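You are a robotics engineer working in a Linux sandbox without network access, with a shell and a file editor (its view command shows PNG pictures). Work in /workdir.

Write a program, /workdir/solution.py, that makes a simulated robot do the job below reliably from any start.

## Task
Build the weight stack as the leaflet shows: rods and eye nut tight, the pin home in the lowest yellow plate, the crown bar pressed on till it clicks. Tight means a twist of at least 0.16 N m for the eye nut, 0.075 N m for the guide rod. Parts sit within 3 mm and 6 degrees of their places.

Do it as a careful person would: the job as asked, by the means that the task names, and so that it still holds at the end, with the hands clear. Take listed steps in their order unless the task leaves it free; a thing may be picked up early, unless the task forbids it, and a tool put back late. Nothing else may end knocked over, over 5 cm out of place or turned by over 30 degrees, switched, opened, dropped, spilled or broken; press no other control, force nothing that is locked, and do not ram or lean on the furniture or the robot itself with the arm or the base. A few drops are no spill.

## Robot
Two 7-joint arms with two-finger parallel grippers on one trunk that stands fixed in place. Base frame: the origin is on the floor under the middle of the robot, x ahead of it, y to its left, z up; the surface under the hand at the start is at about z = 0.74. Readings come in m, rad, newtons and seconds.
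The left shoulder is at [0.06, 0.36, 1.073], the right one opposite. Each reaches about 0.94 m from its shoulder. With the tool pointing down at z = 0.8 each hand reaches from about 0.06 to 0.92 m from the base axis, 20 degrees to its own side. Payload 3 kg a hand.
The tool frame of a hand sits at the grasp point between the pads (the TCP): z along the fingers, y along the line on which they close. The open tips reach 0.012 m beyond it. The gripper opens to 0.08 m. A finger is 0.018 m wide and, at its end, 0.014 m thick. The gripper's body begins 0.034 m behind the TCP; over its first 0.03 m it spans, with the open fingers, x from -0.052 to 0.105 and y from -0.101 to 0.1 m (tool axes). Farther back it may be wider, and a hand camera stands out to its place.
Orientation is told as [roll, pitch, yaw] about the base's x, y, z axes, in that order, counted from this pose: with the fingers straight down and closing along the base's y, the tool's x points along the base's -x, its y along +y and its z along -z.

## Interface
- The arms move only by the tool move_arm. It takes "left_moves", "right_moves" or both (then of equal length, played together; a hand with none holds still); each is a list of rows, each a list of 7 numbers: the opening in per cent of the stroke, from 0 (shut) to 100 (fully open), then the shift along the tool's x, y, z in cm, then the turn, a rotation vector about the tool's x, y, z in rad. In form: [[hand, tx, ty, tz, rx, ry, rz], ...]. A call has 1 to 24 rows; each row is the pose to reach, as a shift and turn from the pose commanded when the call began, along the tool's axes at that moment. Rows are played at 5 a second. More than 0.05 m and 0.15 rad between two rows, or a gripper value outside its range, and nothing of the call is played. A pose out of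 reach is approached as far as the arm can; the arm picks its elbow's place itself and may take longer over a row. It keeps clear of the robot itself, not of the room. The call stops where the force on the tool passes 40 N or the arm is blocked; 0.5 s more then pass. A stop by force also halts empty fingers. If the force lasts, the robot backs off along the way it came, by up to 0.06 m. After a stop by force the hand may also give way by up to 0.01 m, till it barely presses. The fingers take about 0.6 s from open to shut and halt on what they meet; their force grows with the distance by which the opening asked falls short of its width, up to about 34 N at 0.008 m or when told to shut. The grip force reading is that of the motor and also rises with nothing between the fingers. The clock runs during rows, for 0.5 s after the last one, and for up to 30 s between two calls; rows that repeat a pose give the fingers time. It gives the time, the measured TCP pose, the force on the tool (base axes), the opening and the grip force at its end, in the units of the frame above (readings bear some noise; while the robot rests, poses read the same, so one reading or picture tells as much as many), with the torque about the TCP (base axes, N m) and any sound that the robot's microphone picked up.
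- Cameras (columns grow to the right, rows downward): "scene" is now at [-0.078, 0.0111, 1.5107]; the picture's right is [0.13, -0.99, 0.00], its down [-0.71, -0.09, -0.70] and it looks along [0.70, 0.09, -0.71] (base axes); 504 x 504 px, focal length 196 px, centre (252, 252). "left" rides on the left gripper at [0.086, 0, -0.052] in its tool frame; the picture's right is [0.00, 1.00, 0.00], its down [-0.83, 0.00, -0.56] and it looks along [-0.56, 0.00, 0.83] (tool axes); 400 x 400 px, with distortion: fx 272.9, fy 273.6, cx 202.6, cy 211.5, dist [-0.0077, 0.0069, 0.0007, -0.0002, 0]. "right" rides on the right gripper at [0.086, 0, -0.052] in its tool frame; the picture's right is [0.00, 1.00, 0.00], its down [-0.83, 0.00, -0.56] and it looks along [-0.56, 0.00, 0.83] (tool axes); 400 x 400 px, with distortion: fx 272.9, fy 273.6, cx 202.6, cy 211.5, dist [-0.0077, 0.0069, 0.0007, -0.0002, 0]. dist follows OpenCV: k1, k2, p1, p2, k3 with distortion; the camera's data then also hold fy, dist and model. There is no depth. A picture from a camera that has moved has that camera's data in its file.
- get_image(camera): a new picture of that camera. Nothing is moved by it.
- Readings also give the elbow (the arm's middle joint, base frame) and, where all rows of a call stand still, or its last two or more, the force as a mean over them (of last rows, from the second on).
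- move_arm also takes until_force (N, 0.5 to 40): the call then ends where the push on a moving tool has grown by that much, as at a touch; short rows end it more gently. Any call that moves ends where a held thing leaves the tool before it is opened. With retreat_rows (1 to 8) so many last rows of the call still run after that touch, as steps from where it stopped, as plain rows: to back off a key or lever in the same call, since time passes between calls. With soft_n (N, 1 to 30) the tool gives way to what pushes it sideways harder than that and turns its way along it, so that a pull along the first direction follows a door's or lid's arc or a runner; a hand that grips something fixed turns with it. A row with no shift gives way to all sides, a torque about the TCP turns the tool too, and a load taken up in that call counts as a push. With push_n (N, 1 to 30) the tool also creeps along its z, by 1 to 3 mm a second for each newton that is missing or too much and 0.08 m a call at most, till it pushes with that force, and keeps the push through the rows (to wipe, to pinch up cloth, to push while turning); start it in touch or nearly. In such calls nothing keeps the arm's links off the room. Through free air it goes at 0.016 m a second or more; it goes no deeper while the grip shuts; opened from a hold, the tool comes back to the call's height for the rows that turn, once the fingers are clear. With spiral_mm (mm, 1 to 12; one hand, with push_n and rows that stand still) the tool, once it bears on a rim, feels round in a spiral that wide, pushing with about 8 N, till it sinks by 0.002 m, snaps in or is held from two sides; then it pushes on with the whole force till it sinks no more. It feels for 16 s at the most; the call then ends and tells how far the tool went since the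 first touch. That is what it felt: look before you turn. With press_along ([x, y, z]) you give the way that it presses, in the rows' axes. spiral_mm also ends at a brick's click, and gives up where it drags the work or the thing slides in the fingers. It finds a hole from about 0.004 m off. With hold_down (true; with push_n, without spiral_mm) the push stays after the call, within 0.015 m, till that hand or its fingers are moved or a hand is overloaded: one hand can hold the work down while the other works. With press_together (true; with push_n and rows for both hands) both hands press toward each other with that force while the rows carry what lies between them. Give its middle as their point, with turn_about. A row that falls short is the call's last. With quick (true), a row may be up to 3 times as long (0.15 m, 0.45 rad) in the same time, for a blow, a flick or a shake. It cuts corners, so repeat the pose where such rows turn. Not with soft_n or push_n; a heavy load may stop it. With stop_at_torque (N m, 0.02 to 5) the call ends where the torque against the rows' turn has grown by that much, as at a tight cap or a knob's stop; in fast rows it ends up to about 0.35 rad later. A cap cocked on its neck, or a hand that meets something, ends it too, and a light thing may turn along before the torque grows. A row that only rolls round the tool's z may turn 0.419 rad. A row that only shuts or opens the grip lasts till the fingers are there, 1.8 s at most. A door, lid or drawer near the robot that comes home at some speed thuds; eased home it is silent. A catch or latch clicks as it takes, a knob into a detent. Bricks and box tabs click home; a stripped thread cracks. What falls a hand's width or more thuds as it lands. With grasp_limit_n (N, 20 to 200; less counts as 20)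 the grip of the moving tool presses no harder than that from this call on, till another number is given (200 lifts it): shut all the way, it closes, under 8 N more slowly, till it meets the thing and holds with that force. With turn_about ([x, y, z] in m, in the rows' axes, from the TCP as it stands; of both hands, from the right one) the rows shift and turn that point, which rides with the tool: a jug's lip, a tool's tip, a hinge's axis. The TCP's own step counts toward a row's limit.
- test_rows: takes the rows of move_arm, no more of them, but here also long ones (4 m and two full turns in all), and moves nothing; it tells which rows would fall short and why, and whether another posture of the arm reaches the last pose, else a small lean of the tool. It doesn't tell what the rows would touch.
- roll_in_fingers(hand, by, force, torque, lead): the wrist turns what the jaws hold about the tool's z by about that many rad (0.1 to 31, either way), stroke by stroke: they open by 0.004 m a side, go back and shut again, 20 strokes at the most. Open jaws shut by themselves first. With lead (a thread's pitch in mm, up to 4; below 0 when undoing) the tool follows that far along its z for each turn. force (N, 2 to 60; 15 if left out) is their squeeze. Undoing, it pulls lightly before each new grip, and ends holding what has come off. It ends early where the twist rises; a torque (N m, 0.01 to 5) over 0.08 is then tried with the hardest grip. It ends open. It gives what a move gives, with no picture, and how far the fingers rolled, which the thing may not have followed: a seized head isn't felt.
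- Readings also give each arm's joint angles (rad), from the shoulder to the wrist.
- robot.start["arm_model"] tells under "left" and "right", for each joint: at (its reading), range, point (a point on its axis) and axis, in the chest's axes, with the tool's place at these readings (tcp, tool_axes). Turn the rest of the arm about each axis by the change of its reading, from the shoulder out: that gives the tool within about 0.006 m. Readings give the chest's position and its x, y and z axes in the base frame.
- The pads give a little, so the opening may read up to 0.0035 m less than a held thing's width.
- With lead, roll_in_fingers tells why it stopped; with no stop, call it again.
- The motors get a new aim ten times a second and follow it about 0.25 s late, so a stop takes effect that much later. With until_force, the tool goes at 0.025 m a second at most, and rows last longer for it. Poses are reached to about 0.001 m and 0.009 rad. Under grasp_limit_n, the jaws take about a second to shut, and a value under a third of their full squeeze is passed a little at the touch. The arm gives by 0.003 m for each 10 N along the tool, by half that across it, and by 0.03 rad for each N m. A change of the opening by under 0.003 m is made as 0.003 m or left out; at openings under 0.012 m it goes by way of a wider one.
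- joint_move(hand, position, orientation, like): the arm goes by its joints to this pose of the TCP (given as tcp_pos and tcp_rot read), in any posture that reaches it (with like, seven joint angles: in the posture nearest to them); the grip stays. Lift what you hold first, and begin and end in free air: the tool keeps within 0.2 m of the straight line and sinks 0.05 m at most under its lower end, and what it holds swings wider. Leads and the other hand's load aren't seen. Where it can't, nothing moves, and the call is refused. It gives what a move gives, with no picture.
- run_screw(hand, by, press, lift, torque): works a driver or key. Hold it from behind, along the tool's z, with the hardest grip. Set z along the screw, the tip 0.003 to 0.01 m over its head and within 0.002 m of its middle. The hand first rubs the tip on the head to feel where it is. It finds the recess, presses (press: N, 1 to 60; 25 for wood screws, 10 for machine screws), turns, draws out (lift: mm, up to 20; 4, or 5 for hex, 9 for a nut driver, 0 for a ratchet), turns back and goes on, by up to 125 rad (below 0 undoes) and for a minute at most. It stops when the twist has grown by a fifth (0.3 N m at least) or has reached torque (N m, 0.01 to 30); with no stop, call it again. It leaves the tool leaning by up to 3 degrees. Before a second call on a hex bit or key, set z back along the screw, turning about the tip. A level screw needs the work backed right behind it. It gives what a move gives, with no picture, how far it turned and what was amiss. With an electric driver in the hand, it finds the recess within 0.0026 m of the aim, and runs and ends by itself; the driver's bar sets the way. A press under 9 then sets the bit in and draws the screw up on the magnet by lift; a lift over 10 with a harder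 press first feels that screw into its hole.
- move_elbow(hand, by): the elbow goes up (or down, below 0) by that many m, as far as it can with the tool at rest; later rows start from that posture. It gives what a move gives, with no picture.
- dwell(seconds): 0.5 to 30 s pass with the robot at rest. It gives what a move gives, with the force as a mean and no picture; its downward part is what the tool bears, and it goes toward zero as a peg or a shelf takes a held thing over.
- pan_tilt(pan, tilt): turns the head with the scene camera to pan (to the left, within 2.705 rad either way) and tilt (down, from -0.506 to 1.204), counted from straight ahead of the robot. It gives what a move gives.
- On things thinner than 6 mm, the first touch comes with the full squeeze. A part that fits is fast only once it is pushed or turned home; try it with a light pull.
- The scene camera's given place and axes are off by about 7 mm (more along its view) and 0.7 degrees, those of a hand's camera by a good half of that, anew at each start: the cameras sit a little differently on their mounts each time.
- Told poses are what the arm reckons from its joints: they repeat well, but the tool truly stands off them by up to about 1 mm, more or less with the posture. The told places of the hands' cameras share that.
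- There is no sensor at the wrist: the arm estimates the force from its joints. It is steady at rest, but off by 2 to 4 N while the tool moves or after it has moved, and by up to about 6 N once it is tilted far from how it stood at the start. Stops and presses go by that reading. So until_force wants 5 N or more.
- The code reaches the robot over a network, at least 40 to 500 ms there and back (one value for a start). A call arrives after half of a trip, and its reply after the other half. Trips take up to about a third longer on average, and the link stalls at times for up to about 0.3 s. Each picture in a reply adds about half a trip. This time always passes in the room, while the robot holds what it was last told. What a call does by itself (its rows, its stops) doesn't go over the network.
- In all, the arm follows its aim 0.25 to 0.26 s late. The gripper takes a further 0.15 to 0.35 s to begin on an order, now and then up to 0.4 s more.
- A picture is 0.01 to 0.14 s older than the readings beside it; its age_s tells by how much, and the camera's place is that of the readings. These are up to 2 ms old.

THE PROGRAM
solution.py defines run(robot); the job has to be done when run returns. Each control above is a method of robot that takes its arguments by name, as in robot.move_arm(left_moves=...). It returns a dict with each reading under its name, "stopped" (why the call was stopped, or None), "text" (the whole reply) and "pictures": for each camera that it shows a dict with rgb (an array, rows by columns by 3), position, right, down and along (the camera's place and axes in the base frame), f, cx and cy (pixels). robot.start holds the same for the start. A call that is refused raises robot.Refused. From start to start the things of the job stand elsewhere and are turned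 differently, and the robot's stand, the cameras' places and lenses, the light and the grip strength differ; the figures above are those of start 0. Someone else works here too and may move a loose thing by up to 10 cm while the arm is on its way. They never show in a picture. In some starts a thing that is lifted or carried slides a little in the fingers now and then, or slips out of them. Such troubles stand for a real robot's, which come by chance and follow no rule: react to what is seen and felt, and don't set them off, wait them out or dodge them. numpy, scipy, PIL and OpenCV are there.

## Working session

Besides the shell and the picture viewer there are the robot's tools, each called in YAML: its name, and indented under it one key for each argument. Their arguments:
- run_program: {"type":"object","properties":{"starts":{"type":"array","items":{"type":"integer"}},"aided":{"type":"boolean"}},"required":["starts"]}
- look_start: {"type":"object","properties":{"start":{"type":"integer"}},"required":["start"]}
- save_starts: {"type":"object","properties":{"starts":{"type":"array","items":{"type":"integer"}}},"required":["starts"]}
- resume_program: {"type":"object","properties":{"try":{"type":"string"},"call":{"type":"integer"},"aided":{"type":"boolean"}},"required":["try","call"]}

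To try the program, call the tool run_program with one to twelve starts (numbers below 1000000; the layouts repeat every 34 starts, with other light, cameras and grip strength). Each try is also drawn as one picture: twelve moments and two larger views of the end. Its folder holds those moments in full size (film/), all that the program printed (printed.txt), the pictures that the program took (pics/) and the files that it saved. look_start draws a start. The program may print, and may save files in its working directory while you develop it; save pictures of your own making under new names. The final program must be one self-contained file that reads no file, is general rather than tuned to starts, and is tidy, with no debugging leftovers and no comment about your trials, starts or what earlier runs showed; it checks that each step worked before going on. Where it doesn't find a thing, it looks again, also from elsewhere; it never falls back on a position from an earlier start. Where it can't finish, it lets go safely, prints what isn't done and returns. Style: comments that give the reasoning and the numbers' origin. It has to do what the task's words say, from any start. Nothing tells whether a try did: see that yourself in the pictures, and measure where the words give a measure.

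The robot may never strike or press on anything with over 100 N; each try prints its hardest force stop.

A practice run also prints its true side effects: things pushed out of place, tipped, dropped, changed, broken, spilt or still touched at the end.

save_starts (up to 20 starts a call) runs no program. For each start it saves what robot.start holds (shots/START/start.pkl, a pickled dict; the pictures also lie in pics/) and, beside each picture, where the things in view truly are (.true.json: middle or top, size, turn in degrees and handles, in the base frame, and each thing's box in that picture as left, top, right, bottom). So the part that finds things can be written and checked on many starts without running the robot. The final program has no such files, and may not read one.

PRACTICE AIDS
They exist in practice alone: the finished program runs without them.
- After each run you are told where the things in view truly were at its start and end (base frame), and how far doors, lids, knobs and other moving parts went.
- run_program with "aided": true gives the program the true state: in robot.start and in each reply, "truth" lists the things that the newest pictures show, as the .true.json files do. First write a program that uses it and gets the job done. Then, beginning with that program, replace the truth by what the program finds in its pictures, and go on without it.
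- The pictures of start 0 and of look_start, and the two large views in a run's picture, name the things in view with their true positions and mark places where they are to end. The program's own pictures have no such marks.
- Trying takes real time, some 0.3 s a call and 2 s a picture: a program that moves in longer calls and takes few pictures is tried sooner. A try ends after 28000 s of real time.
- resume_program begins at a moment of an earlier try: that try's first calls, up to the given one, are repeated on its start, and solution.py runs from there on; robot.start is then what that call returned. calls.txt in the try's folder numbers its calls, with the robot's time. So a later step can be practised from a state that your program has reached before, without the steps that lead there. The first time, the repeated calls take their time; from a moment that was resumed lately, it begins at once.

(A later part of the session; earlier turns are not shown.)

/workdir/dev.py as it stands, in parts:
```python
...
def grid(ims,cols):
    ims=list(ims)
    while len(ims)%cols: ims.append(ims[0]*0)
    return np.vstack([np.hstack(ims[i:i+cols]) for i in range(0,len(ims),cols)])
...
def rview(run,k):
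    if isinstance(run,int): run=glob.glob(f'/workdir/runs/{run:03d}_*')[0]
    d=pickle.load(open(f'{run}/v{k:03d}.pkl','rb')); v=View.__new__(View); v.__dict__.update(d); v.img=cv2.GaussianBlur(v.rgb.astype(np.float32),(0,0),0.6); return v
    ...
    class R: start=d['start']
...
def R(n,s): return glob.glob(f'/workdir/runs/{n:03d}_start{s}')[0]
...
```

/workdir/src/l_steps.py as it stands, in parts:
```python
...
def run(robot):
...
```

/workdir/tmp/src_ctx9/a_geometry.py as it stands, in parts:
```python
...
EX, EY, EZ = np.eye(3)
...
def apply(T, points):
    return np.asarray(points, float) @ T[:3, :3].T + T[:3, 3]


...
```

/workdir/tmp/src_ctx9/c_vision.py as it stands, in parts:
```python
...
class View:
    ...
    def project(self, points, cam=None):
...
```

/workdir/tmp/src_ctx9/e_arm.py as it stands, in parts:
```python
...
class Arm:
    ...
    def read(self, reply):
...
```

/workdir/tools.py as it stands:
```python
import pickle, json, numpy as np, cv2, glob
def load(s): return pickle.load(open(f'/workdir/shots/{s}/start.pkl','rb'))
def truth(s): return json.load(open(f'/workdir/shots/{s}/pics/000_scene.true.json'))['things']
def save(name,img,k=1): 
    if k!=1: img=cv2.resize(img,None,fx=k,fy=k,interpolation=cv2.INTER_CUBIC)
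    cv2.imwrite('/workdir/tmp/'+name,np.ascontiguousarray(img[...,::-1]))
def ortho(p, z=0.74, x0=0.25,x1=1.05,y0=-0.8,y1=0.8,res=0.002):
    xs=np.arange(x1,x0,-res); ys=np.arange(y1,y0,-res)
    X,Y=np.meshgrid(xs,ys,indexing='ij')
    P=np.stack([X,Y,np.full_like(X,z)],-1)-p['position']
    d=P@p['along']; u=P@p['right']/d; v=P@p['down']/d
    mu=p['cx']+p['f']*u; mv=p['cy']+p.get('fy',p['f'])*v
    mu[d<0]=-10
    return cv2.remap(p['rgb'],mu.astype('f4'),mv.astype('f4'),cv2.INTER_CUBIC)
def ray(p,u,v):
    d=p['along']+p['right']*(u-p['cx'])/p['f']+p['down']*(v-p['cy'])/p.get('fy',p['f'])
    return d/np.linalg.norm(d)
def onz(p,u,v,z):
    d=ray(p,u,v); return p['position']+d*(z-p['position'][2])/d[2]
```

```bash
cd /workdir; cat lg.sh; cat tmp/tl.py; cat show.py; grep -n "^def " dev.py; echo; awk '/--- step 16/,0' runs/038_start8/log.txt | cut -c1-260 | head -40; echo ......; awk '/--- step 16/,0' runs/038_start2/log.txt | cut -c1-260 | head -40
```

```text
#!/bin/bash
# lg.sh run start pattern before after
grep -v -e '^  ' -e '^Traceback' runs/$(printf %03d $1)_start$2/log.txt | sed -e "s/; the commanded pose is now the measured one//; s/ (the readings are from after the stop)//" | grep -m${6:-1} -B$4 -A$5 -e "$3" | cut -c1-200
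import sys,re
n=int(sys.argv[1])
for s in sys.argv[2:]:
    L=open(f'/workdir/runs/{n:03d}_start{s}/log.txt').read().split('\n'); out=[]; print('== start',s)
    for i,l in enumerate(L):
        b=l.split('] ',1)[-1]; num=lambda t:[float(x) for x in re.findall(r'-?\d+\.?\d*(?:e-?\d+)?',t)]
        if b.startswith('--- step'): print(' '.join(out)); out=[b[9:]]
        elif b.startswith('anchor') and L[i+1].split('] ',1)[-1].startswith('locate'):
            v=num(b); out.append('A(%.2f %.1f %.1f %.0f)'%(v[0],v[2],v[3],v[7]*1000))
        elif b.startswith('helper grip'): v=num(b); out.append('H(%.0f %.0f)'%(v[2],v[3]))
        elif b.startswith('follow base'): v=num(b); out.append('FB(%.2f %.1f %.1f %.0f)'%(v[0],v[1],v[2],v[4]*1000))
        elif b.startswith(('caught','TROUBLE','poke')): out.append(b[:4])
    print(' '.join(out))
exec(open('/workdir/dev.py').read())
run=R(*map(int,sys.argv[1].split("_"))) if "_" in sys.argv[1] else int(sys.argv[1]); cols=int(sys.argv[2]); k=float(sys.argv[3]); ims=[]
for a in sys.argv[4:]:
    for i in (range(int(a.split('-')[0]),int(a.split('-')[1])+1) if '-' in a else [int(a)]):
        try: v=rview(run,i)
        except FileNotFoundError: continue
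        im=cv2.resize(np.ascontiguousarray(v.rgb[::-1,::-1]),None,fx=k,fy=k,interpolation=cv2.INTER_CUBIC if k>=1 else cv2.INTER_AREA); cv2.putText(im,f'{i}{v.side[0]}',(3,16),0,.6,(255,0,0),2); ims.append(im)
save('a.png',grid(ims,cols))
5:def draw(view,items,k=3,crop=None,solids=()):
18:def grid(ims,cols):
22:def metric(view,o,u,v,hu,hv,px=480):
32:def axial(view,o,z,h,px=480):
34:def rview(run,k):
37:def survey(s):
42:def calibrated(s):
49:def tr_of(tr,k): return [x for x in tr if {'pin':'selector','nut':'eye nut','head':'head pl'}.get(k,k+' stack' if k in('red','yellow','green') else k) in x['name']]
53:def LOG(*a): print(*a)
54:def ck(run,k):
61:def held_of(v): return Thing(v.kind,PARTS[v.kind],v.T@v.held)
62:def dry(b):
73:def R(n,s): return glob.glob(f'/workdir/runs/{n:03d}_start{s}')[0]
74:def overview_views(run,first=0):

[742 1697s v113] --- step 16 nut
[743 1701s v113] swing home left [-0.632 -0.127  0.552 -0.021  0.426  0.092 -0.389]
[744 1702s v113]    swung [ 0.0098 -0.0065 -0.0049  0.0025 -0.0068  0.0004  0.0072] [ 0.0002 -0.0007 -0.    ]
[751 1713s v116] confirm nut 0.5514076 [ 3.  -0.6 -3. ]
[754 1718s v116] drag nut right [ 0.677 -0.257  0.751] [ 0.629 -0.226  0.754] 0.08 [ 0.  0. -1.]
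[756 1722s v116]    !! move_arm stopped in row 5 (right hand): touch
[764 1738s v119] found nut 0.67583555 [ 0.634 -0.227  0.753] [-0.     0.97  -0.242]
[769 1751s v121] swing home right [ 0.277  -0.0225 -0.2581  0.011  -0.1829 -0.0001  0.1615]
[770 1752s v121]    swung [ 0.015   0.0005 -0.0091 -0.     -0.0089 -0.0021  0.0145] [0.0001 0.     0.0003]
[774 1760s v122] confirm nut 0.6096691 [-0.01  -0.055 -0.592]
[786 1788s v123] regard nut 0.6491 57 [-1.9 -0.1 -1.7] [ 0.0808  0.0611 -0.0019] [0.688 0.816 0.273] [0.0085 0.0067 0.0097] 0.6491
[789 1792s v124] regard nut 0.5833 108 [9.  0.4 2.3] [ 0.0609 -0.163   0.0042] [0.375 0.427 0.241] [0.0058 0.0068 0.0095] 0.5304
[795 1802s v124] bad hold nut right 0.008 31.4 [ 0.491 -0.001  1.037]
[795 1802s v124] TROUBLE nut the right hand does not hold the nut as it should
[800 1811s v124] TROUBLE nut no place to lay down the nut
[802 1813s v124] TROUBLE nut no place to lay down the nut
[804 1815s v124] TROUBLE nut no place to lay down the nut
[806 1817s v124] TROUBLE nut no place to lay down the nut
[808 1819s v124] TROUBLE nut no place to lay down the nut
[810 1822s v124] TROUBLE nut no place to lay down the nut
[812 1824s v124] TROUBLE nut no place to lay down the nut
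[814 1826s v124] TROUBLE nut no place to lay down the nut
[816 1828s v124] TROUBLE nut no place to lay down the nut
[816 1828s v124] Traceback (most recent call last):
  File "solution.py", line 2946, in run
    if k>=k0 and k<STOP: LOG('--- step',k,s[0]); b.step(*s); b.keep_pin_home(); checkpoint(b,k+1)
                                                 ~~~~~~^^^^
  File "solution.py", line 2810, in step
    raise Hopeless(f"the {kind} could not be put in its place")
<run_path>.Hopeless: the nut could not be put in its place

......
[1014 1987s v190] --- step 16 nut
[1023 2006s v193] confirm nut 0.5193206 [ 0.395 -0.201 -0.382]
[1023 2006s v193] void nut 0.005174 False
[1029 2024s v195] swing home left [-0.531 -0.089  0.464 -0.011  0.358  0.061 -0.328]
[1030 2025s v195]    swung [ 0.0046  0.0045 -0.0051 -0.0024 -0.003   0.0004  0.003 ] [ 0.0003 -0.0005  0.0001]
[1034 2036s v196] confirm nut 0.5024429 [-0.388 -0.265 -0.652]
[1043 2055s v196] swing home right [ 0.2511 -0.0227 -0.229  -0.     -0.1689  0.0152  0.1436]
[1044 2057s v196]    swung [ 0.0101 -0.0017 -0.012  -0.     -0.0099  0.0002  0.0026] [ 0.0002 -0.0004  0.    ]
[1047 2065s v197] regard nut 0.5577 52 [ 6.1 -0.2 -6.2] [-0.0154 -0.2924 -0.0004] [0.626 0.891 0.63 ] [0.0115 0.012  0.0096] 0.3636
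[1048 2067s v197] TROUBLE nut no clear way for the left arm
[1050 2068s v197] TROUBLE nut no place to lay down the nut
[1052 2070s v197] TROUBLE nut no place to lay down the nut
[1054 2072s v197] TROUBLE nut no place to lay down the nut
[1056 2074s v197] TROUBLE nut no place to lay down the nut
[1058 2076s v197] TROUBLE nut no place to lay down the nut
[1060 2078s v197] TROUBLE nut no place to lay down the nut
[1062 2080s v197] TROUBLE nut no place to lay down the nut
[1064 2082s v197] TROUBLE nut no place to lay down the nut
[1066 2083s v197] TROUBLE nut no place to lay down the nut
[1066 2083s v197] Traceback (most recent call last):
  File "solution.py", line 2946, in run
    if k>=k0 and k<STOP: LOG('--- step',k,s[0]); b.step(*s); b.keep_pin_home(); checkpoint(b,k+1)
                                                 ~~~~~~^^^^
  File "solution.py", line 2810, in step
    raise Hopeless(f"the {kind} could not be put in its place")
<run_path>.Hopeless: the nut could not be put in its place
```

```bash
cd /workdir; cat twin.py | head -230
```

```text
"""python3 twin.py WORLD SEED SLIP -> plans a whole build without the robot"""
import sys,traceback
exec(open('/workdir/dev.py').read())
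world,seed,SLIP=sys.argv[1],int(sys.argv[2]),float(sys.argv[3]); VERB=len(sys.argv)>4
rng=np.random.default_rng(seed); EV=[]
def LOG(*a):
    s=' '.join(np.array2string(x,precision=3,suppress_small=True) if isinstance(x,np.ndarray) else f'{x:.3f}' if isinstance(x,float) else str(x) for x in a)
    if a[0] in('TROUBLE','put aside','drag','SLIP','HIT','back off','void','pass','slide pin','topple','resurvey') or VERB: sys.stdout.write(f'  [{time.process_time():.0f}] {s[:200]}\n'); sys.stdout.flush()
def print(*a): pass
def make(world):
    if not world.startswith('w'):
        n,s=world.split('_'); return ck(R(int(n),int(s)),1)
    s=int(world[1:]); b=ck(R(37,11),1); W,tb=pickle.load(open(f'/workdir/tmp/w{s}.pkl','rb'))
    b.things=load_things([(k,T,False,so) for k,T,so in W]); b.base=b.all('base')[0]
    b.kit=(tb[0]+.02,tb[1]-.06,b.all('stand')[0].p[1]-.13,tb[3]-.02); return b
b=make(world); POOL=[]; N=dict(calls=0,looks=0)
for a in b.arms: a.q=a.home_posture; a.T=a.aim=a.home; a.opening=a.grip=.08; a.squeeze=0; a.doom=None; a.text=''
def drop(arm):
    t=arm.thing; k=KINDS[t.kind]; p=apply(arm.T@arm.held,t.skin[:,:3].mean(0)); others=b.around()+POOL
    for i in range(400):
        if t.part is NUT: rest=NUT_RESTS[int(rng.random()<.85)]
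        elif t.part is ROD: rest=shift(z=.006)@turn(y=np.pi/2)@shift(z=.12)
        elif t.part is HEAD: rest=shift(z=.0186)@turn(x=1.475)@turn(z=np.pi*rng.integers(2))
        elif t.part in(PLATE,CROWN) and rng.random()<.15: rest=shift(z=k.width/2)@turn(x=np.pi/2)
        else: rest=shift(z=k.height)
        xy=p[:2]+rng.normal(0,.02+i*.001+.05*(t.part in(ROD,HEAD)),2)
        T=flat(*xy,TABLE,rng.uniform(-np.pi,np.pi))@rest; P=t.at(T).points()
        if xy[0]<b.kit[0]+.04 or xy[0]>min(b.kit[1],b.base.p[0]+.2) or not b.kit[2]<xy[1]<b.kit[3]-.03: continue
        if all((s.distance(P[:,:3])-P[:,3]).min()>.001 for o in others for s in o.solids()): break
    t.true=T; LOG('SLIP',t.kind,T[:3,3],yaw_of(T),T[2,2])
def play(s,poses,**o):
    N['calls']+=1+len(poses)//24; s.text=''
    if s.grip>s.opening or s.squeeze==0: s.opening=s.grip; s.squeeze=0
    check=len(poses)>5 and not o
    if check: sp=Space(s,b.around()+[b.other(s)]+POOL,s.opening,[])
    for i,T in enumerate(poses):
        assert norm(T[:3,3]-s.aim[:3,3])<.0501 and norm(rotvec(inv(s.aim)@T))<.42,'row too long'
        q=s.chain.inverse(T,s.q)
        if q is None: s.text='out of reach'; raise Trouble(f'{s.side} IK '+str(T[:3,3].round(3))+str(s.q.round(2))+' in '+'<'.join(f.name for f in traceback.extract_stack()[-2:-6:-1]))
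        s.q=q; s.T=s.aim=T
        if check and (c:=sp.clearance(q))<-.009: LOG('HIT',s.side,c,T[:3,3],'<'.join(f.name for f in traceback.extract_stack()[-2:-7:-1])); check=False
        if s.doom is not None and s.thing:
            s.doom-=1
            if s.doom<0: s.doom=None; drop(s); s.opening=0.; s.text='left the tool'; raise Trouble('left the tool')
    if 'until_force' in o and (traceback.extract_stack()[-4].name=='start_thread' or traceback.extract_stack()[-4].name=='drag' and o['until_force']==5): return False
    return True
Arm.play=play
def take(s,t,squeeze=0.):
    s.grip=squeeze; s.thing,s.held=t,inv(s.T)@t.T; s.held[1,3]=0; up=s.holds_upright(); s.squeeze=20
    s.opening={'head':.036 if up else .012,'nut':.006 if up else .0205}.get(t.kind,KINDS[t.kind].width)-.001
    s.doom=int(rng.integers(3,14)) if traceback.extract_stack()[-2].name=='pick' and rng.random()<SLIP else None
Arm.take=take
_jaws=Arm.jaws
def jaws(s,o):
    _jaws(s,o)
    if o==0 and traceback.extract_stack()[-2].name=='take_ring': s.opening=.0055; s.squeeze=20
Arm.jaws=jaws
def roll(s,by,torque):
    s.squeeze=0; s.grip=s.opening=.014
    if by>5: return True
    N['rolled']=N.get('rolled',0)+by; s.play(ramp(s.aim,s.aim@turn(z=by),.01,.3)); return N['rolled']>1.6
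Arm.roll=roll
def look(s): N['looks']+=1; return 1
Arm.look=look
def swing(s): s.q=s.home_posture
Arm.swing_home=swing
def close_fit(part,T,*a,**k): return Fit(T,1.)
B=Builder
B.confirm=lambda s,t,v:True; B.regard=lambda s,*a,**k:None; B.anchor=lambda s,*a,**k:HERE
B.locate=lambda s,t,g,v: None if getattr(t,'true',None) is not None else g
def poke(s,arm,G,tip):
    arm.go(G); d=.008 if traceback.extract_stack()[-2].name=='enter_rod' else .0065; arm.by(-d*EZ,until_force=5); return d
B.poke=poke
def pc(s,arm,c,g): arm.clicked=True; return _pc(s,arm,c,g)
_pc=B.press_crown; B.press_crown=pc
_seek=B.seek
def seek(s,t):
    T=getattr(t,'true',None); u=Thing(t.kind,t.part,t.T if T is None else T); POOL.append(u); _seek(s,t)
B.seek=seek
def still(s,t): s.look_round(t.p-.04*EZ,.24,2); return False
B.still_stands=still
def restock(s,views,area,kinds):
    if len(views)<2: LOG('HIT','too few views',len(views))
    new=POOL[:]; s.things+=new; POOL.clear()
    for t in new:
        if t.part is ROD:
            for e in(0,-ROD_LENGTH): LOG('stud views',len(s.look_round(apply(t.T,e*EZ),.14,2)))
B.restock=restock
B.resurvey=lambda s,a=0: LOG('resurvey')
B.follow_base=lambda s: s.look_round(s.base.p,.28,2)
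_drag=B.drag
def drag(s,t,press,path): t.true=path[-1][1]; _drag(s,t,press,path); t.true=None
B.drag=drag
_top=B.topple
def topple(s,t):
    t.true=flat(*t.p[:2],TABLE+KINDS[t.kind].height,yaw_of(t.T)); r=_top(s,t); LOG('topple',r); t.true=None; return r
B.topple=topple
_po=B.pass_over
def po(s,arm): LOG('pass',arm.side,arm.thing.kind); return _po(s,arm)
B.pass_over=po
sys.stdout.write(f'== {world} seed {seed} missing {[k.name for k in KINDS.values() if len(b.all(k.name))<k.count]}\n')
k=-1
try:
    b.prepare()
    for k,st in enumerate(b.plan()):
        LOG('step',k,st[0]); b.step(*st); b.keep_pin_home()
    b.wind_up(); res='OK'
except Exception as e:
    res=f'FAIL step {k} {e!r}'
    if not isinstance(e,Hopeless): traceback.print_exc()
    pickle.dump(dict(things=dump_things(b.things),kit=b.kit),open(f'/workdir/tmp/fail_{world}_{seed}.pkl','wb'))
sys.stdout.write(f'RESULT {world} seed {seed}: {res} cpu {time.process_time():.0f} {N}\n')
```

```bash
cd /workdir; python3 show.py 38_8 4 1 121 122 123 124; cp tmp/a.png tmp/a1.png; python3 show.py 38_2 4 1 194 195 196 197; python3 -c "
import cv2,numpy as np
cv2.imwrite('/workdir/tmp/a.png',np.vstack([cv2.imread('/workdir/tmp/a1.png'),cv2.imread('/workdir/tmp/a.png')]))"; sed -n 50,90p dev.py
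```

```text
SURVEYS=(0,3,5,9,12,13,17,22,24,30,31,32)
_d=open('/workdir/dbg.py').read()
exec(_d[_d.index('PARTS=dict'):_d.index('def checkpoint')])
def LOG(*a): print(*a)
def ck(run,k):
    if isinstance(run,int): run=glob.glob(f'/workdir/runs/{run:03d}_*')[0]
    d=pickle.load(open(f'{run}/ck{k:02d}.pkl','rb'))
    class R: start=d['start']
    b=Builder(R); b.things=load_things(d['things']); b.base=b.all('base')[0]; b.kit=d['kit']
    for a,x in zip(b.arms,d['arms']): a.__dict__.update(x); a.T=a.aim; a.q=(a.chain.postures(a.T) or [a.q])[0]
    return b
def held_of(v): return Thing(v.kind,PARTS[v.kind],v.T@v.held)
def dry(b):
    """arms that only pretend to move"""
    for a in b.arms:
        def play(poses,a=a,**o):
            for T in poses:
                q=a.chain.inverse(T,a.q)
                if q is None: raise Trouble('IK')
                a.q=q
            a.T=a.aim=poses[-1]; a.opening=a.grip if not a.thing else a.opening; return True
        a.play=play; a.look=lambda a=a: a.T@MOUNT
    return b
def R(n,s): return glob.glob(f'/workdir/runs/{n:03d}_start{s}')[0]
def overview_views(run,first=0):
    b=ck(run,1); V=[rview(run,k) for k in range(first,first+16)]
    for v in V:
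        a=b.left if v.side=='left' else b.right; v.wood=a.wood
        if first==0: v.cam=pose(a.bias)@v.told@a.fix
    return b,V
```

View /workdir/tmp/a.png

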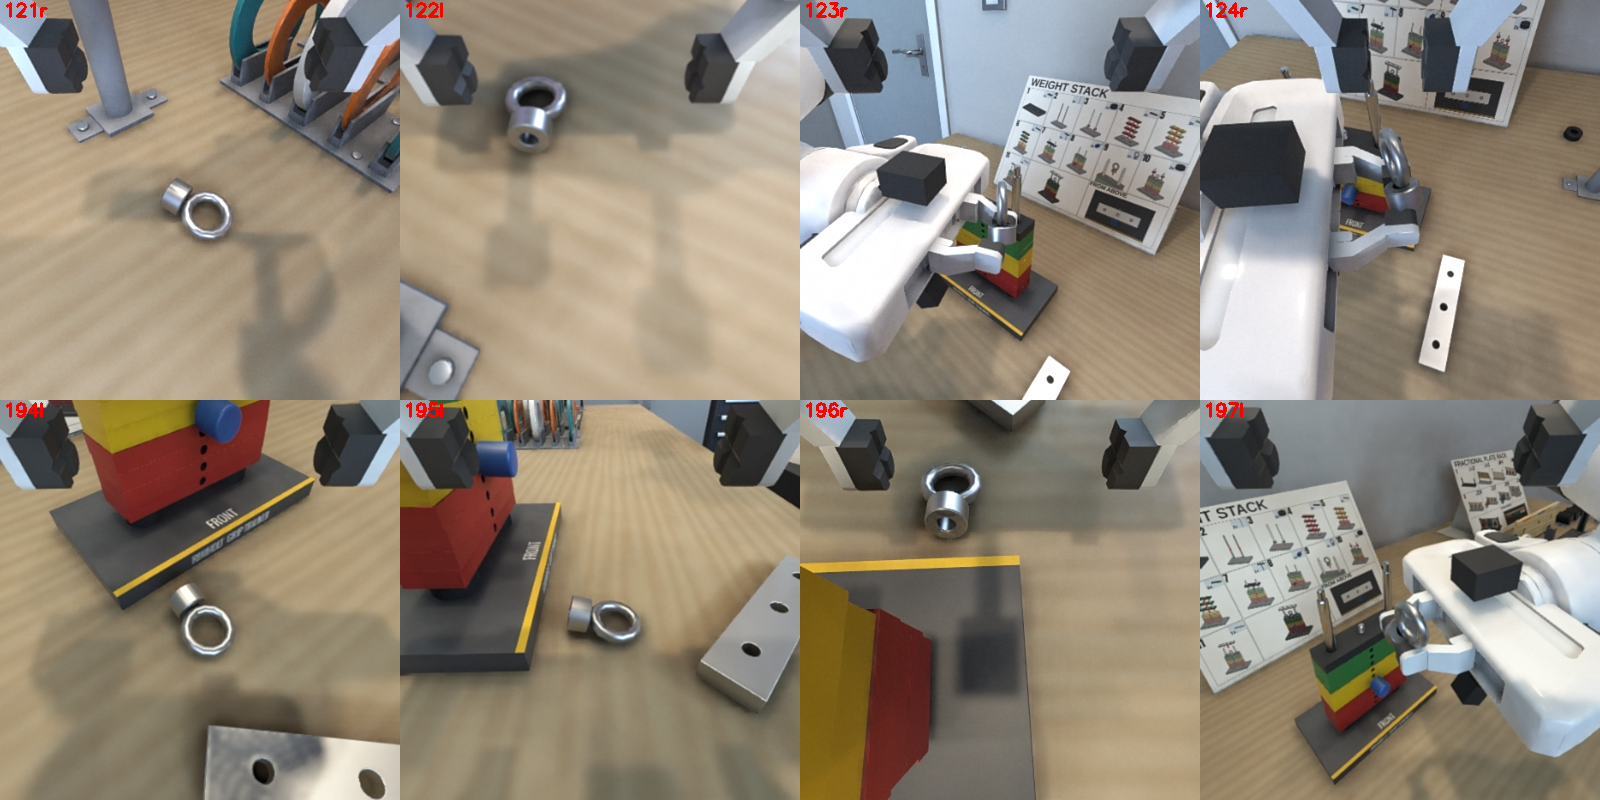

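```bash
cd /workdir; sed -n 1,36p dev.py; for s in 0 4 7 10 21 22; do echo "== $s"; awk '/--- step 16/,/--- step 17/' runs/038_start$s/log.txt | grep -e regard -e poke -e TROUB -e 'confirm' -e pull -e 'bad hold' -e 'anchor'| cut -c1-200; done
```

```text
import glob,pickle,json,sys,time
for _f in sorted(glob.glob('/workdir/src/*.py')): exec(compile(open(_f).read(),_f,'exec'))
from tools import load,truth,save
np.set_printoptions(precision=4,suppress=True,linewidth=170)
def draw(view,items,k=3,crop=None,solids=()):
    im=cv2.resize(view.rgb,None,fx=k,fy=k,interpolation=cv2.INTER_CUBIC); al=[]
    for part,T in items:
        e=visible_edges(part,T,view,solids)
        if not len(e): continue
        uv=view.project(apply(T,e[:,:3])); al.append(uv)
        for u in (uv+.5)*k-.5: cv2.circle(im,(int(u[0]*16),int(u[1]*16)),16,(255,0,255),-1,cv2.LINE_AA,4)
    if crop and al:
        uv=np.vstack(al); c=(uv.min(0)+uv.max(0))/2*k; h=max(np.ptp(uv,axis=0).max()*k/2+12*k,20*k)
        M=np.array([[crop/2/h,0,crop/2-c[0]*crop/2/h],[0,crop/2/h,crop/2-c[1]*crop/2/h]])
        im=cv2.warpAffine(im,M,(crop,crop),flags=cv2.INTER_LINEAR)
    elif crop: im=cv2.resize(im,(crop,crop))
    return np.ascontiguousarray(im[::-1,::-1])
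def grid(ims,cols):
    ims=list(ims)
    while len(ims)%cols: ims.append(ims[0]*0)
    return np.vstack([np.hstack(ims[i:i+cols]) for i in range(0,len(ims),cols)])
def metric(view,o,u,v,hu,hv,px=480):
    """picture of the plane through o spanned by u (right), v (up), with 5 mm ticks"""
    res=2*max(hu,hv)/px
    a=np.arange(px)*res-max(hu,hv); U,V=np.meshgrid(a,-a)
    uv=view.project(np.array(o)+U[...,None]*u+V[...,None]*v).astype('f4')
    im=cv2.remap(view.rgb,uv[...,0],uv[...,1],cv2.INTER_CUBIC)
    for i in range(-20,21):
        for j in range(-20,21):
            cv2.circle(im,(int(px/2+i*.005/res),int(px/2+j*.005/res)),2 if i%2==0 and j%2==0 else 1,(0,255,255) if i and j else (255,0,255),-1)
    return im
def axial(view,o,z,h,px=480):
    z=unit(z); u=unit(np.cross(z,view.eye-np.array(o))); return metric(view,o,u,z,h,h,px)
def rview(run,k):
    if isinstance(run,int): run=glob.glob(f'/workdir/runs/{run:03d}_*')[0]
    d=pickle.load(open(f'{run}/v{k:03d}.pkl','rb')); v=View.__new__(View); v.__dict__.update(d); v.img=cv2.GaussianBlur(v.rgb.astype(np.float32),(0,0),0.6); return v
== 0
[770 1665s v119] confirm nut 0.54478186 [-0.177  0.701  0.972]
[793 1711s v125] confirm nut 0.58710706 [0.5   0.013 0.877]
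[805 1737s v126] regard nut 0.6379 58 [-0.3  0.3  1.6] [ 0.0051 -0.0252 -0.0006] [0.688 0.77  0.19 ] [0.0081 0.0062 0.0095] 0.6379
[809 1745s v127] regard nut 0.6106 113 [ 2.8 -0.2 -0.2] [-0.0269  0.0046 -0.0017] [0.281 0.356 0.115] [0.0055 0.0038 0.0093] 0.6106
[825 1775s v128] anchor 0.6708 161 [-0.327 -0.238 -0.192] [-0.0014  0.0012  0.0037] [0.0606 0.04   0.088 ]
[827 1779s v129] anchor 0.8589 163 [ 0.548  0.299 -1.293] [ 0.0009 -0.0001 -0.0023] [0.144 0.328 0.155]
[827 1779s v129] regard nut 0.6412 131 [ 2.1 -0.4 -2.8] [ 0.0129 -0.0491  0.0004] [0.317 0.243 0.101] [0.0061 0.0084 0.01  ] 0.6412
[833 1791s v129] poke nut 0 0 3.423 3.423 [-0.9  2.2 -0.5]
[836 1796s v129] pull nut False 0 [ 4.3  1.3 -0.8]
[929 1987s v130] anchor 0.8689 183 [-0.135 -0.016  0.443] [0.0014 0.0001 0.0007] [0.1602 0.0895 0.1022]
[929 1987s v130] anchor 0.8689 183 [ 0.0208  0.0023 -0.0069] [0.0002 0.0003 0.    ] [0.092  0.0787 0.0925]
== 4
[818 1957s v126] confirm nut 0.5540141 [ 1.1  0.3 -2.2]
[829 1983s v127] regard nut 0.7857 56 [ 2.1 -0.2 -1.7] [0.0661 0.0078 0.0017] [0.75  0.81  0.284] [0.0082 0.0064 0.0096] 0.7857
[833 1993s v128] regard nut 0.6727 110 [-0.288  0.795  0.09 ] [ 0.0236  0.0013 -0.0028] [0.235 0.308 0.115] [0.0048 0.0041 0.0093] 0.6727
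[849 2026s v129] anchor 0.6726 168 [ 0.227 -0.138 -0.647] [-0.0029  0.     -0.009 ] [0.0589 0.0381 0.0807]
[851 2030s v130] anchor 0.8344 151 [ 1.168  1.038 -1.335] [ 0.0014 -0.0012 -0.0051] [0.15  0.339 0.165]
[851 2030s v130] regard nut 0.7154 130 [ 2.3  0.5 -1.1] [-0.0128 -0.0309 -0.0001] [0.373 0.263 0.095] [0.0067 0.0094 0.01  ] 0.6639
[856 2042s v130] poke nut 0 0 -0.9158 -0.9158 [ 1.1 -2.9  2.2]
[862 2050s v130] poke nut 0.0018 0 -0.1 -0.1 [ 1.3 -3.5  2.3]
[867 2057s v130] poke nut 0.0018 3.142 0.1 0.1 [ 1.2 -3.9  0.6]
[873 2065s v130] poke nut 0.0018 4.189 0 0 [ 0.8 -4.   1.7]
[879 2074s v130] poke nut 0.0018 1.047 0.5 0.5 [ 1.3 -2.6  1.6]
[885 2082s v130] poke nut 0.0018 5.236 3.2 3.2 [-1.7 -0.7  3. ]
[888 2088s v130] pull nut False 0 [ 6.5 -4.9  0.3]
[981 2286s v131] anchor 0.8398 181 [ 0.0454  0.1594 -0.1782] [ 0.0022 -0.0011 -0.0032] [0.1531 0.1083 0.123 ]
[981 2286s v131] anchor 0.8361 183 [ 0.0296  0.0052 -0.1562] [ 0.0001 -0.0005  0.0001] [0.0907 0.0897 0.119 ]
== 7
[791 1772s v125] confirm nut 0.63013136 [-6.6  2.7  0.1]
[800 1795s v128] confirm nut 0.64880425 [ 0.253  0.052 -0.644]
[822 1840s v134] confirm nut 0.6405721 [-0.225  0.351 -0.413]
[834 1867s v135] regard nut 0.6182 55 [2.4 0.3 0. ] [ 0.0136 -0.0256 -0.0031] [0.756 0.873 0.253] [0.0095 0.0076 0.0098] 0.6182
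[838 1876s v136] regard nut 0.6261 115 [-6.3 -0.  -0.5] [-0.0403 -0.0223  0.0012] [0.301 0.282 0.094] [0.0049 0.0034 0.009 ] 0.5455
[853 1907s v137] anchor 0.6868 182 [-0.733 -0.304  0.591] [ 0.003   0.0031 -0.0033] [0.0528 0.0389 0.0526]
[855 1912s v138] anchor 0.8805 159 [-0.63  -1.153 -0.29 ] [-0.001  -0.0006 -0.0015] [0.143 0.328 0.151]
[855 1912s v138] regard nut 0.6412 131 [1.4 2.7 4.7] [-0.0053 -0.0049  0.0001] [0.356 0.271 0.108] [0.0066 0.0092 0.01  ] 0.2901
[862 1926s v138] poke nut 0 0 3.467 3.467 [ 2.6  0.  -0.6]
[865 1932s v138] pull nut False -0.1 [ 2.4 -1.1 -0.2]
[958 2123s v139] anchor 0.8564 188 [-1.234  0.17   0.286] [ 0.0028 -0.0033  0.0003] [0.1729 0.1254 0.0784]
[958 2123s v139] anchor 0.8617 188 [-0.0876  0.2206 -0.0273] [ 0.0004 -0.002   0.0004] [0.0899 0.1072 0.0825]
== 10
[874 1826s v144] confirm nut 0.65560114 [-0.518  0.858 -1.453]
[881 1838s v147] confirm nut 0.6477698 [-0.1288  0.0009 -0.0486]
[891 1861s v148] regard nut 0.4912 57 [ 0.32   0.191 -1.144] [ 0.0257  0.0402 -0.0007] [0.916 0.883 0.344] [0.0102 0.0091 0.0098] 0.4912
[895 1870s v149] regard nut 0.4386 114 [0.25  0.84  1.049] [ 0.0074 -0.0177 -0.0001] [0.304 0.344 0.135] [0.0068 0.0049 0.0094] 0.4386
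[909 1898s v150] anchor 0.6982 169 [ 0.326 -0.517  0.247] [ 0.0008 -0.0016  0.0007] [0.0542 0.0401 0.0737]
[911 1902s v151] anchor 0.8235 153 [-0.0827  0.1135 -0.2895] [ 0.0026 -0.0009 -0.0123] [0.162 0.372 0.165]
[911 1902s v151] regard nut 0.4122 131 [ 6.5 -0.7 -4.2] [-0.0075  0.0771  0.0002] [0.524 0.291 0.131] [0.0072 0.0129 0.01  ] 0.3435
[918 1915s v151] poke nut 0 0 3.177 3.177 [-2.2  0.3  0.4]
[921 1921s v151] pull nut True 4.8 [-0.6  1.  -1.5]
[921 1921s v151] TROUBLE nut the nut's thread has not caught
[938 1953s v154] confirm nut 0.58895415 [-1.7  1.8 -0.5]
[948 1967s v155] anchor 0.7011 184 [-0.513  0.409  0.185] [ 0.0013  0.0009 -0.0094] [0.0531 0.0388 0.0495]
[950 1971s v156] anchor 0.7829 152 [ 0.153  0.976 -1.36 ] [ 0.0021  0.0004 -0.0071] [0.148 0.333 0.166]
[950 1971s v156] regard nut 0.6512 129 [ 2.7 -1.  -1.7] [ 0.0028 -0.053  -0.    ] [0.334 0.278 0.11 ] [0.007  0.0088 0.01  ] 0.6512
[957 1985s v156] poke nut 0 0 -0.4079 -0.4079 [1.1 0.  1.1]
[963 1992s v156] poke nut 0.0018 0 -0.3 -0.3 [1.2 1.9 1.6]
[969 1999s v156] poke nut 0.0018 3.142 0.4 0.4 [1.9 1.6 2.2]
[975 2006s v156] poke nut 0.0018 4.189 0.3 0.3 [0.8 2.8 1.5]
[981 2013s v156] poke nut 0.0018 1.047 3.8 3.8 [ 1.6 -0.2  2.1]
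[984 2019s v156] pull nut False 0 [-3.6 -2.8  2.2]
[1077 2196s v157] anchor 0.847 183 [-0.179 -0.554  0.059] [ 0.001  -0.0002 -0.0076] [0.1522 0.1035 0.1043]
[1077 2196s v157] anchor 0.8415 183 [-0.0128  0.007   0.0017] [ 0.0002 -0.0002 -0.0001] [0.0904 0.1011 0.0948]
== 21
[855 1806s v135] confirm nut 0.62849414 [ 0.448 -0.892  1.024]
[865 1827s v136] regard nut 0.7544 57 [1.091 0.278 0.898] [-0.0072  0.0023 -0.0011] [0.725 0.824 0.213] [0.008  0.0066 0.0096] 0.7544
[869 1836s v137] regard nut 0.6522 115 [ 0.001 -0.061  0.318] [-0.0017 -0.0111 -0.0036] [0.258 0.319 0.099] [0.005  0.0034 0.009 ] 0.6522
[885 1865s v138] anchor 0.8059 170 [-0.789 -0.519 -0.058] [-0.0007 -0.0005  0.0103] [0.0604 0.0381 0.0942]
[887 1869s v139] anchor 0.7665 167 [ 0.2  1.  -1.8] [ 0.0009 -0.0022  0.0092] [0.129 0.321 0.144]
[887 1869s v139] regard nut 0.6718 131 [ 1.161  1.195 -1.369] [ 0.0081  0.0268 -0.0001] [0.331 0.268 0.105] [0.0067 0.0085 0.01  ] 0.6718
[894 1882s v139] poke nut 0 0 3.578 3.578 [ 0.4 -0.1  0.8]
[897 1888s v139] pull nut False 0 [ 0.  -1.  -0.9]
[990 2064s v140] anchor 0.8883 188 [-1.306 -0.007  0.303] [ 0.003  -0.0024  0.0106] [0.1568 0.1231 0.0623]
[990 2064s v140] anchor 0.9202 188 [-0.091  0.392 -0.036] [ 0.0015 -0.0018  0.0011] [0.0789 0.1074 0.0709]
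== 22
[1046 2672s v168] confirm buffer 0.8645 [0.444 0.203 0.   ]
[1053 2685s v168] bad hold buffer right 0.0243 29.2 [ 0.817 -0.162  0.754]
[1053 2685s v168] TROUBLE nut the right hand does not hold the buffer as it should
[1068 2734s v172] confirm buffer 0.8468 [0.539 0.245 0.   ]
[1084 2776s v175] confirm nut 0.5674298 [ 0.3 -1.6 -1.9]
[1108 2838s v181] confirm nut 0.5974031 [ 0.196 -0.662  0.473]
[1116 2854s v181] TROUBLE nut right arm: stopped in row 4 (right hand): the held thing left the tool; the commanded pose is now the measured one
[1135 2900s v187] confirm nut 0.5391224 [ 0.347 -0.525 -0.778]
[1147 2930s v188] regard nut 0.6909 55 [ 1.6  0.4 -0.3] [-0.032  -0.0054 -0.0024] [0.767 0.839 0.277] [0.0089 0.0077 0.0097] 0.6909
[1151 2940s v189] regard nut 0.6545 110 [ 1.172 -0.241  0.735] [ 0.0146 -0.0293  0.0021] [0.2154 0.2876 0.1191] [0.0054 0.004  0.0092] 0.6545
[1167 2976s v190] anchor 0.7444 180 [-0.576 -0.557  0.616] [0.0021 0.0041 0.0011] [0.0506 0.038  0.0461]
[1169 2981s v191] anchor 0.7738 168 [-0.369 -1.405 -0.091] [-0.0007  0.0029 -0.0069] [0.15  0.336 0.171]
[1169 2981s v191] regard nut 0.7538 130 [ 8.6  1.2 -2.5] [-0.0007 -0.139  -0.0001] [0.339 0.255 0.113] [0.0065 0.0086 0.01  ] 0.6846
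[1176 2997s v191] poke nut 0 0 -1.324 -1.324 [-1.2 -2.   1.7]
[1182 3007s v191] poke nut 0.0018 0 -0.4 -0.4 [-1.4 -2.1  1.4]
[1188 3017s v191] poke nut 0.0018 3.142 2.2 2.2 [-0.1 -1.8  2.2]
[1194 3027s v191] poke nut 0.0018 4.189 2.2 2.2 [-0.8 -2.   2.3]
[1199 3034s v191] poke nut 0.0018 1.047 0.2 0.2 [-1.3 -2.2  2.6]
[1205 3044s v191] poke nut 0.0018 5.236 -0.1 -0.1 [-1.6 -2.1  1.4]
[1212 3055s v191] poke nut 0.0018 2.094 0.5 0.4 [-1.5 -2.2  2.3]
[1219 3066s v191] poke nut 0 0 2.3 2.3 [-0.8 -1.7  2.8]
[1222 3073s v191] pull nut True 4.7 [-0.7 -1.7  0.1]
[1222 3073s v191] TROUBLE nut the nut's thread has not caught
[1239 3112s v194] confirm nut 0.49048775 [3.  1.7 0.7]
[1248 3131s v195] anchor 0.7436 156 [-0.403  0.04  -0.172] [ 0.0027  0.0014 -0.0006] [0.0565 0.0422 0.0797]
[1250 3136s v196] anchor 0.8581 148 [-0.561  1.382 -0.019] [-0.0005  0.0028 -0.001 ] [0.1287 0.2782 0.1345]
[1250 3136s v196] regard nut 0.6161 112 [ 1.365 -0.851  1.147] [-0.0065 -0.0512 -0.0002] [0.394 0.273 0.106] [0.007  0.0102 0.01  ] 0.6161
[1255 3150s v196] poke nut 0 0 4.303 4.303 [ 1.9  1.6 -1.8]
[1258 3157s v196] pull nut False 0.1 [ 1.5 -3.1 -2.9]
[1351 3373s v197] anchor 0.8486 185 [-1.06  -1.148  0.355] [-0.0006 -0.0016 -0.0039] [0.1473 0.101  0.0679]
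[1351 3373s v197] anchor 0.8649 185 [-0.0245 -0.0418 -0.017 ] [ 0.0001 -0.0008 -0.0003] [0.0777 0.0915 0.0748]
```

```bash
cd /workdir; cat > tmp/z.py <<'E'
exec(open('/workdir/dev.py').read())
def crop(run,k,cx,cy,h=60):
    v=rview(run,k); im=np.ascontiguousarray(v.rgb[::-1,::-1]); M=np.array([[200/h,0,200-cx*200/h],[0,200/h,200-cy*200/h]])
    im=cv2.warpAffine(im,M,(400,400),flags=cv2.INTER_CUBIC); cv2.putText(im,f'{run[-7:]} {k}',(3,16),0,.6,(255,0,0),2); return im
ims=[crop(R(38,8),123,200,220),crop(R(38,8),124,190,180,80),crop(R(38,2),197,205,230),crop(R(38,4),127,200,220)]
for s,a in((4,129),(10,150),(22,190),(21,138)):
    v=rview(R(38,s),a); p=apply(v.T@v.held,.012*EZ)
    for k in(a,a+1):
        u=399-rview(R(38,s),k).project(p); ims.append(crop(R(38,s),k,*u,70 if k==a else 40))
save('a.png',grid(ims,4))
E
python3 tmp/z.py
```

```text
(no output)
```

View /workdir/tmp/a.png

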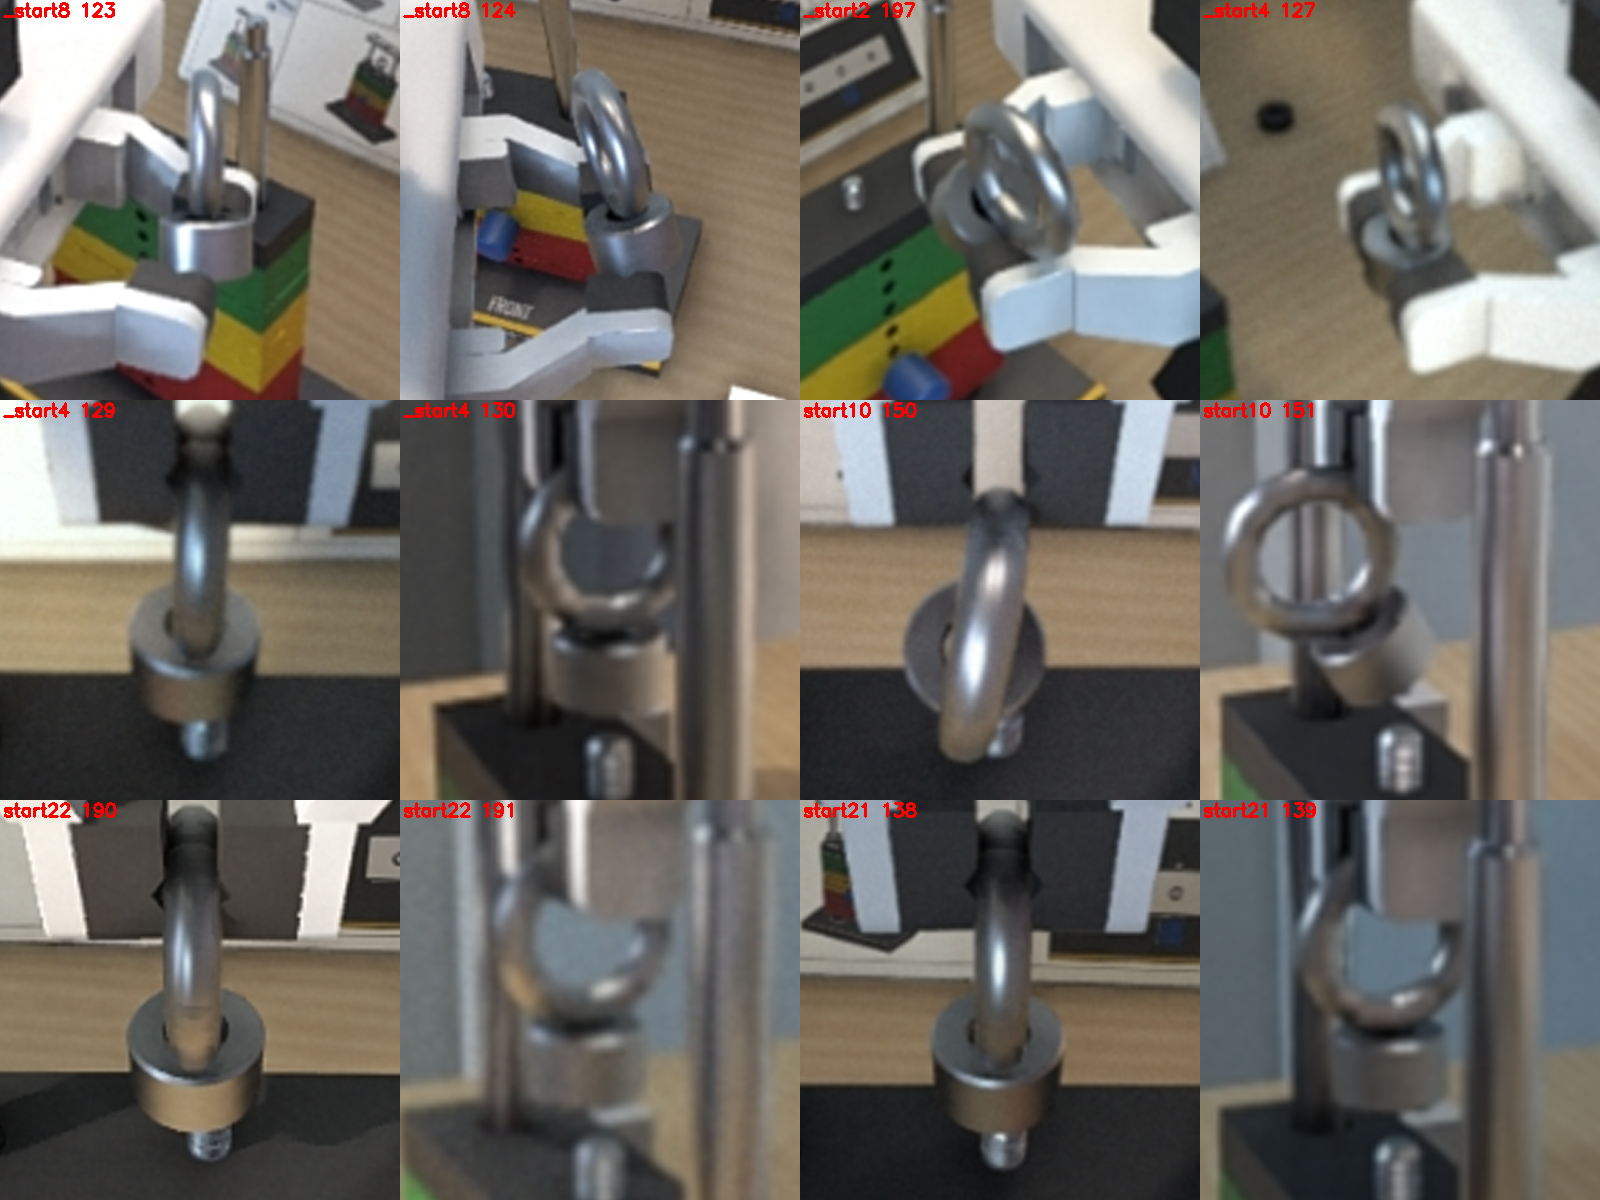

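```bash
cd /workdir; for s in 4 6 10 22; do ./lg.sh 38 $s 'bad hold buffer' 3 4 3; echo; done; sed -n 1044,1056p runs/038_start22/calls.txt | cut -c1-300; ls runs/038_start22 | grep -v -e '^v' -e '^ck'
```

```text
[249 772s v50] confirm buffer 0.9516 [0.2416 0.1415 0.    ]
[255 782s v50]    !! move_arm stopped in row 2 (right hand): the held thing left the tool
[255 782s v50] jaws stopped right 0.0254 19.8 [ 0.8 -0.2 -0.3]
[256 784s v50] bad hold buffer right 0.0254 19.6 [ 0.746 -0.07   0.755]
[256 784s v50] TROUBLE buffer the right hand does not hold the buffer as it should
[267 808s v53] found buffer 0.9887 [ 0.746 -0.07   0.747] [0. 0. 1.]
[272 822s v55] follow base 0.8091 [0.1583 0.2549 0.    ] -0.003636
[277 836s v56] confirm buffer 0.9839 [-0.353  0.346  0.   ]
[280 842s v56]    !! move_arm stopped in row 2 (right hand): the held thing left the tool
[280 842s v56] jaws stopped right 0.025 19.4 [-0.3  1.2  0.9]
[281 843s v56] bad hold buffer right 0.025 19.4 [ 0.746 -0.07   0.754]
[281 843s v56] TROUBLE buffer the right hand does not hold the buffer as it should
[292 867s v59] found buffer 0.9849 [ 0.746 -0.07   0.747] [0. 0. 1.]
[297 881s v61] follow base 0.8136 [0.359 0.11  0.   ] -0.0024
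[302 895s v62] confirm buffer 0.9839 [-0.1927 -0.1071  0.    ]
[310 912s v62] bad hold buffer right 0.0273 2 [0.52  0.015 1.062]
[310 912s v62] TROUBLE buffer the right hand does not hold the buffer as it should
[314 921s v62] put aside buffer [0.33  0.125 0.747] 0 0.0005005 True
[321 939s v64] follow base 0.8182 [0.2132 0.2815 0.    ] -0.002926
[326 954s v65] confirm buffer 1 [-0.156 -0.447  0.   ]

[253 751s v52] confirm buffer 0.9129 [ 0.576 -0.327  0.   ]
[259 761s v52]    !! move_arm stopped in row 2 (left hand): the held thing left the tool
[259 761s v52] jaws stopped left 0.0241 21.9 [-1.7 -0.9 -0.2]
[260 762s v52] bad hold buffer left 0.0241 22.5 [0.464 0.083 0.755]
[260 762s v52] TROUBLE buffer the left hand does not hold the buffer as it should
[271 784s v55] found buffer 0.9661 [0.464 0.084 0.747] [0. 0. 1.]
[275 790s v57] follow base 0.854 [-0.0412  0.2923  0.    ] -0.001866
[279 800s v58] confirm buffer 0.9403 [ 0.571 -0.023  0.   ]
[282 806s v58]    !! move_arm stopped in row 2 (left hand): the held thing left the tool
[282 806s v58] jaws stopped left 0.0241 22.6 [ 0.5 -1.6 -0.4]
[283 807s v58] bad hold buffer left 0.0241 22 [0.465 0.084 0.755]
[283 807s v58] TROUBLE buffer the left hand does not hold the buffer as it should
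[294 829s v61] found buffer 0.9548 [0.465 0.084 0.747] [0. 0. 1.]
[298 835s v63] follow base 0.8667 [-0.111  0.406  0.   ] -0.001451
[302 845s v64] confirm buffer 0.9565 [0.512 0.16  0.   ]

[248 687s v50] confirm buffer 0.8919 [-1.215 -0.482  0.   ]
[254 696s v50]    !! move_arm stopped in row 2 (right hand): the held thing left the tool
[254 696s v50] jaws stopped right 0.0248 29.2 [1.1 1.2 0.6]
[255 697s v50] bad hold buffer right 0.0244 27.7 [ 0.779 -0.087  0.754]
[255 697s v50] TROUBLE buffer the right hand does not hold the buffer as it should
[266 719s v53] found buffer 0.9887 [ 0.779 -0.088  0.747] [0. 0. 1.]
[271 732s v55] follow base 0.8807 [0.0253 0.2782 0.    ] 0.00102
[276 745s v56] confirm buffer 0.8919 [-0.1219  0.2846  0.    ]

[280 877s v56] confirm buffer 0.9065 [-0.1458 -0.2134  0.    ]
[284 886s v56]    !! move_arm stopped in row 2 (right hand): the held thing left the tool
[284 886s v56] jaws stopped right 0.024 28.8 [ 0.7  0.6 -1.6]
[285 887s v56] bad hold buffer right 0.024 28.8 [ 0.685 -0.154  0.756]
[285 887s v56] TROUBLE buffer the right hand does not hold the buffer as it should
[296 912s v59] found buffer 0.9774 [ 0.685 -0.155  0.747] [0. 0. 1.]
[301 923s v61] follow base 0.9004 [-0.0535 -0.0584  0.    ] 0.001019
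[305 934s v62] confirm buffer 0.8258 [0.467 0.029 0.   ]
[309 943s v62]    !! move_arm stopped in row 2 (right hand): the held thing left the tool
[309 943s v62] jaws stopped right 0.024 29.7 [ 0.6  0.3 -0.9]
[310 944s v62] bad hold buffer right 0.024 29 [ 0.684 -0.154  0.756]
[310 944s v62] TROUBLE buffer the right hand does not hold the buffer as it should
[321 969s v65] found buffer 0.9661 [ 0.685 -0.154  0.747] [0. 0. 1.]
[326 980s v67] follow base 0.8845 [ 0.0506 -0.2191  0.    ] 0.001169
[327 985s v67] swing home left [-0.482 -0.074  0.426 -0.011  0.319  0.055 -0.287]
--
[1046 2672s v168] confirm buffer 0.8645 [0.444 0.203 0.   ]
[1052 2684s v168]    !! move_arm stopped in row 2 (right hand): the held thing left the tool
[1052 2684s v168] jaws stopped right 0.0243 29.6 [ 1.1 -0.8 -1. ]
[1053 2685s v168] bad hold buffer right 0.0243 29.2 [ 0.817 -0.162  0.754]
[1053 2685s v168] TROUBLE nut the right hand does not hold the buffer as it should
[1064 2711s v171] found buffer 0.9586 [ 0.817 -0.162  0.747] [0. 0. 1.]
[1065 2716s v171] follow base 0 [0. 0. 0.] 0
[1068 2734s v172] confirm buffer 0.8468 [0.539 0.245 0.   ]

1044 2666.8 s move_arm
1045 2672.0 s move_arm
1046 2672.5 s get_image
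1047 2674.4 s move_arm
1048 2676.0 s move_arm
1049 2677.6 s move_arm
1050 2679.1 s move_arm
1051 2682.1 s move_arm
1052 2683.9 s move_arm
1053 2685.3 s move_arm
1054 2686.5 s move_arm
1055 2687.7 s move_arm
1056 2689.3 s move_arm
calls.txt
film
film.png
log.txt
pics
printed.txt
solution.py
```

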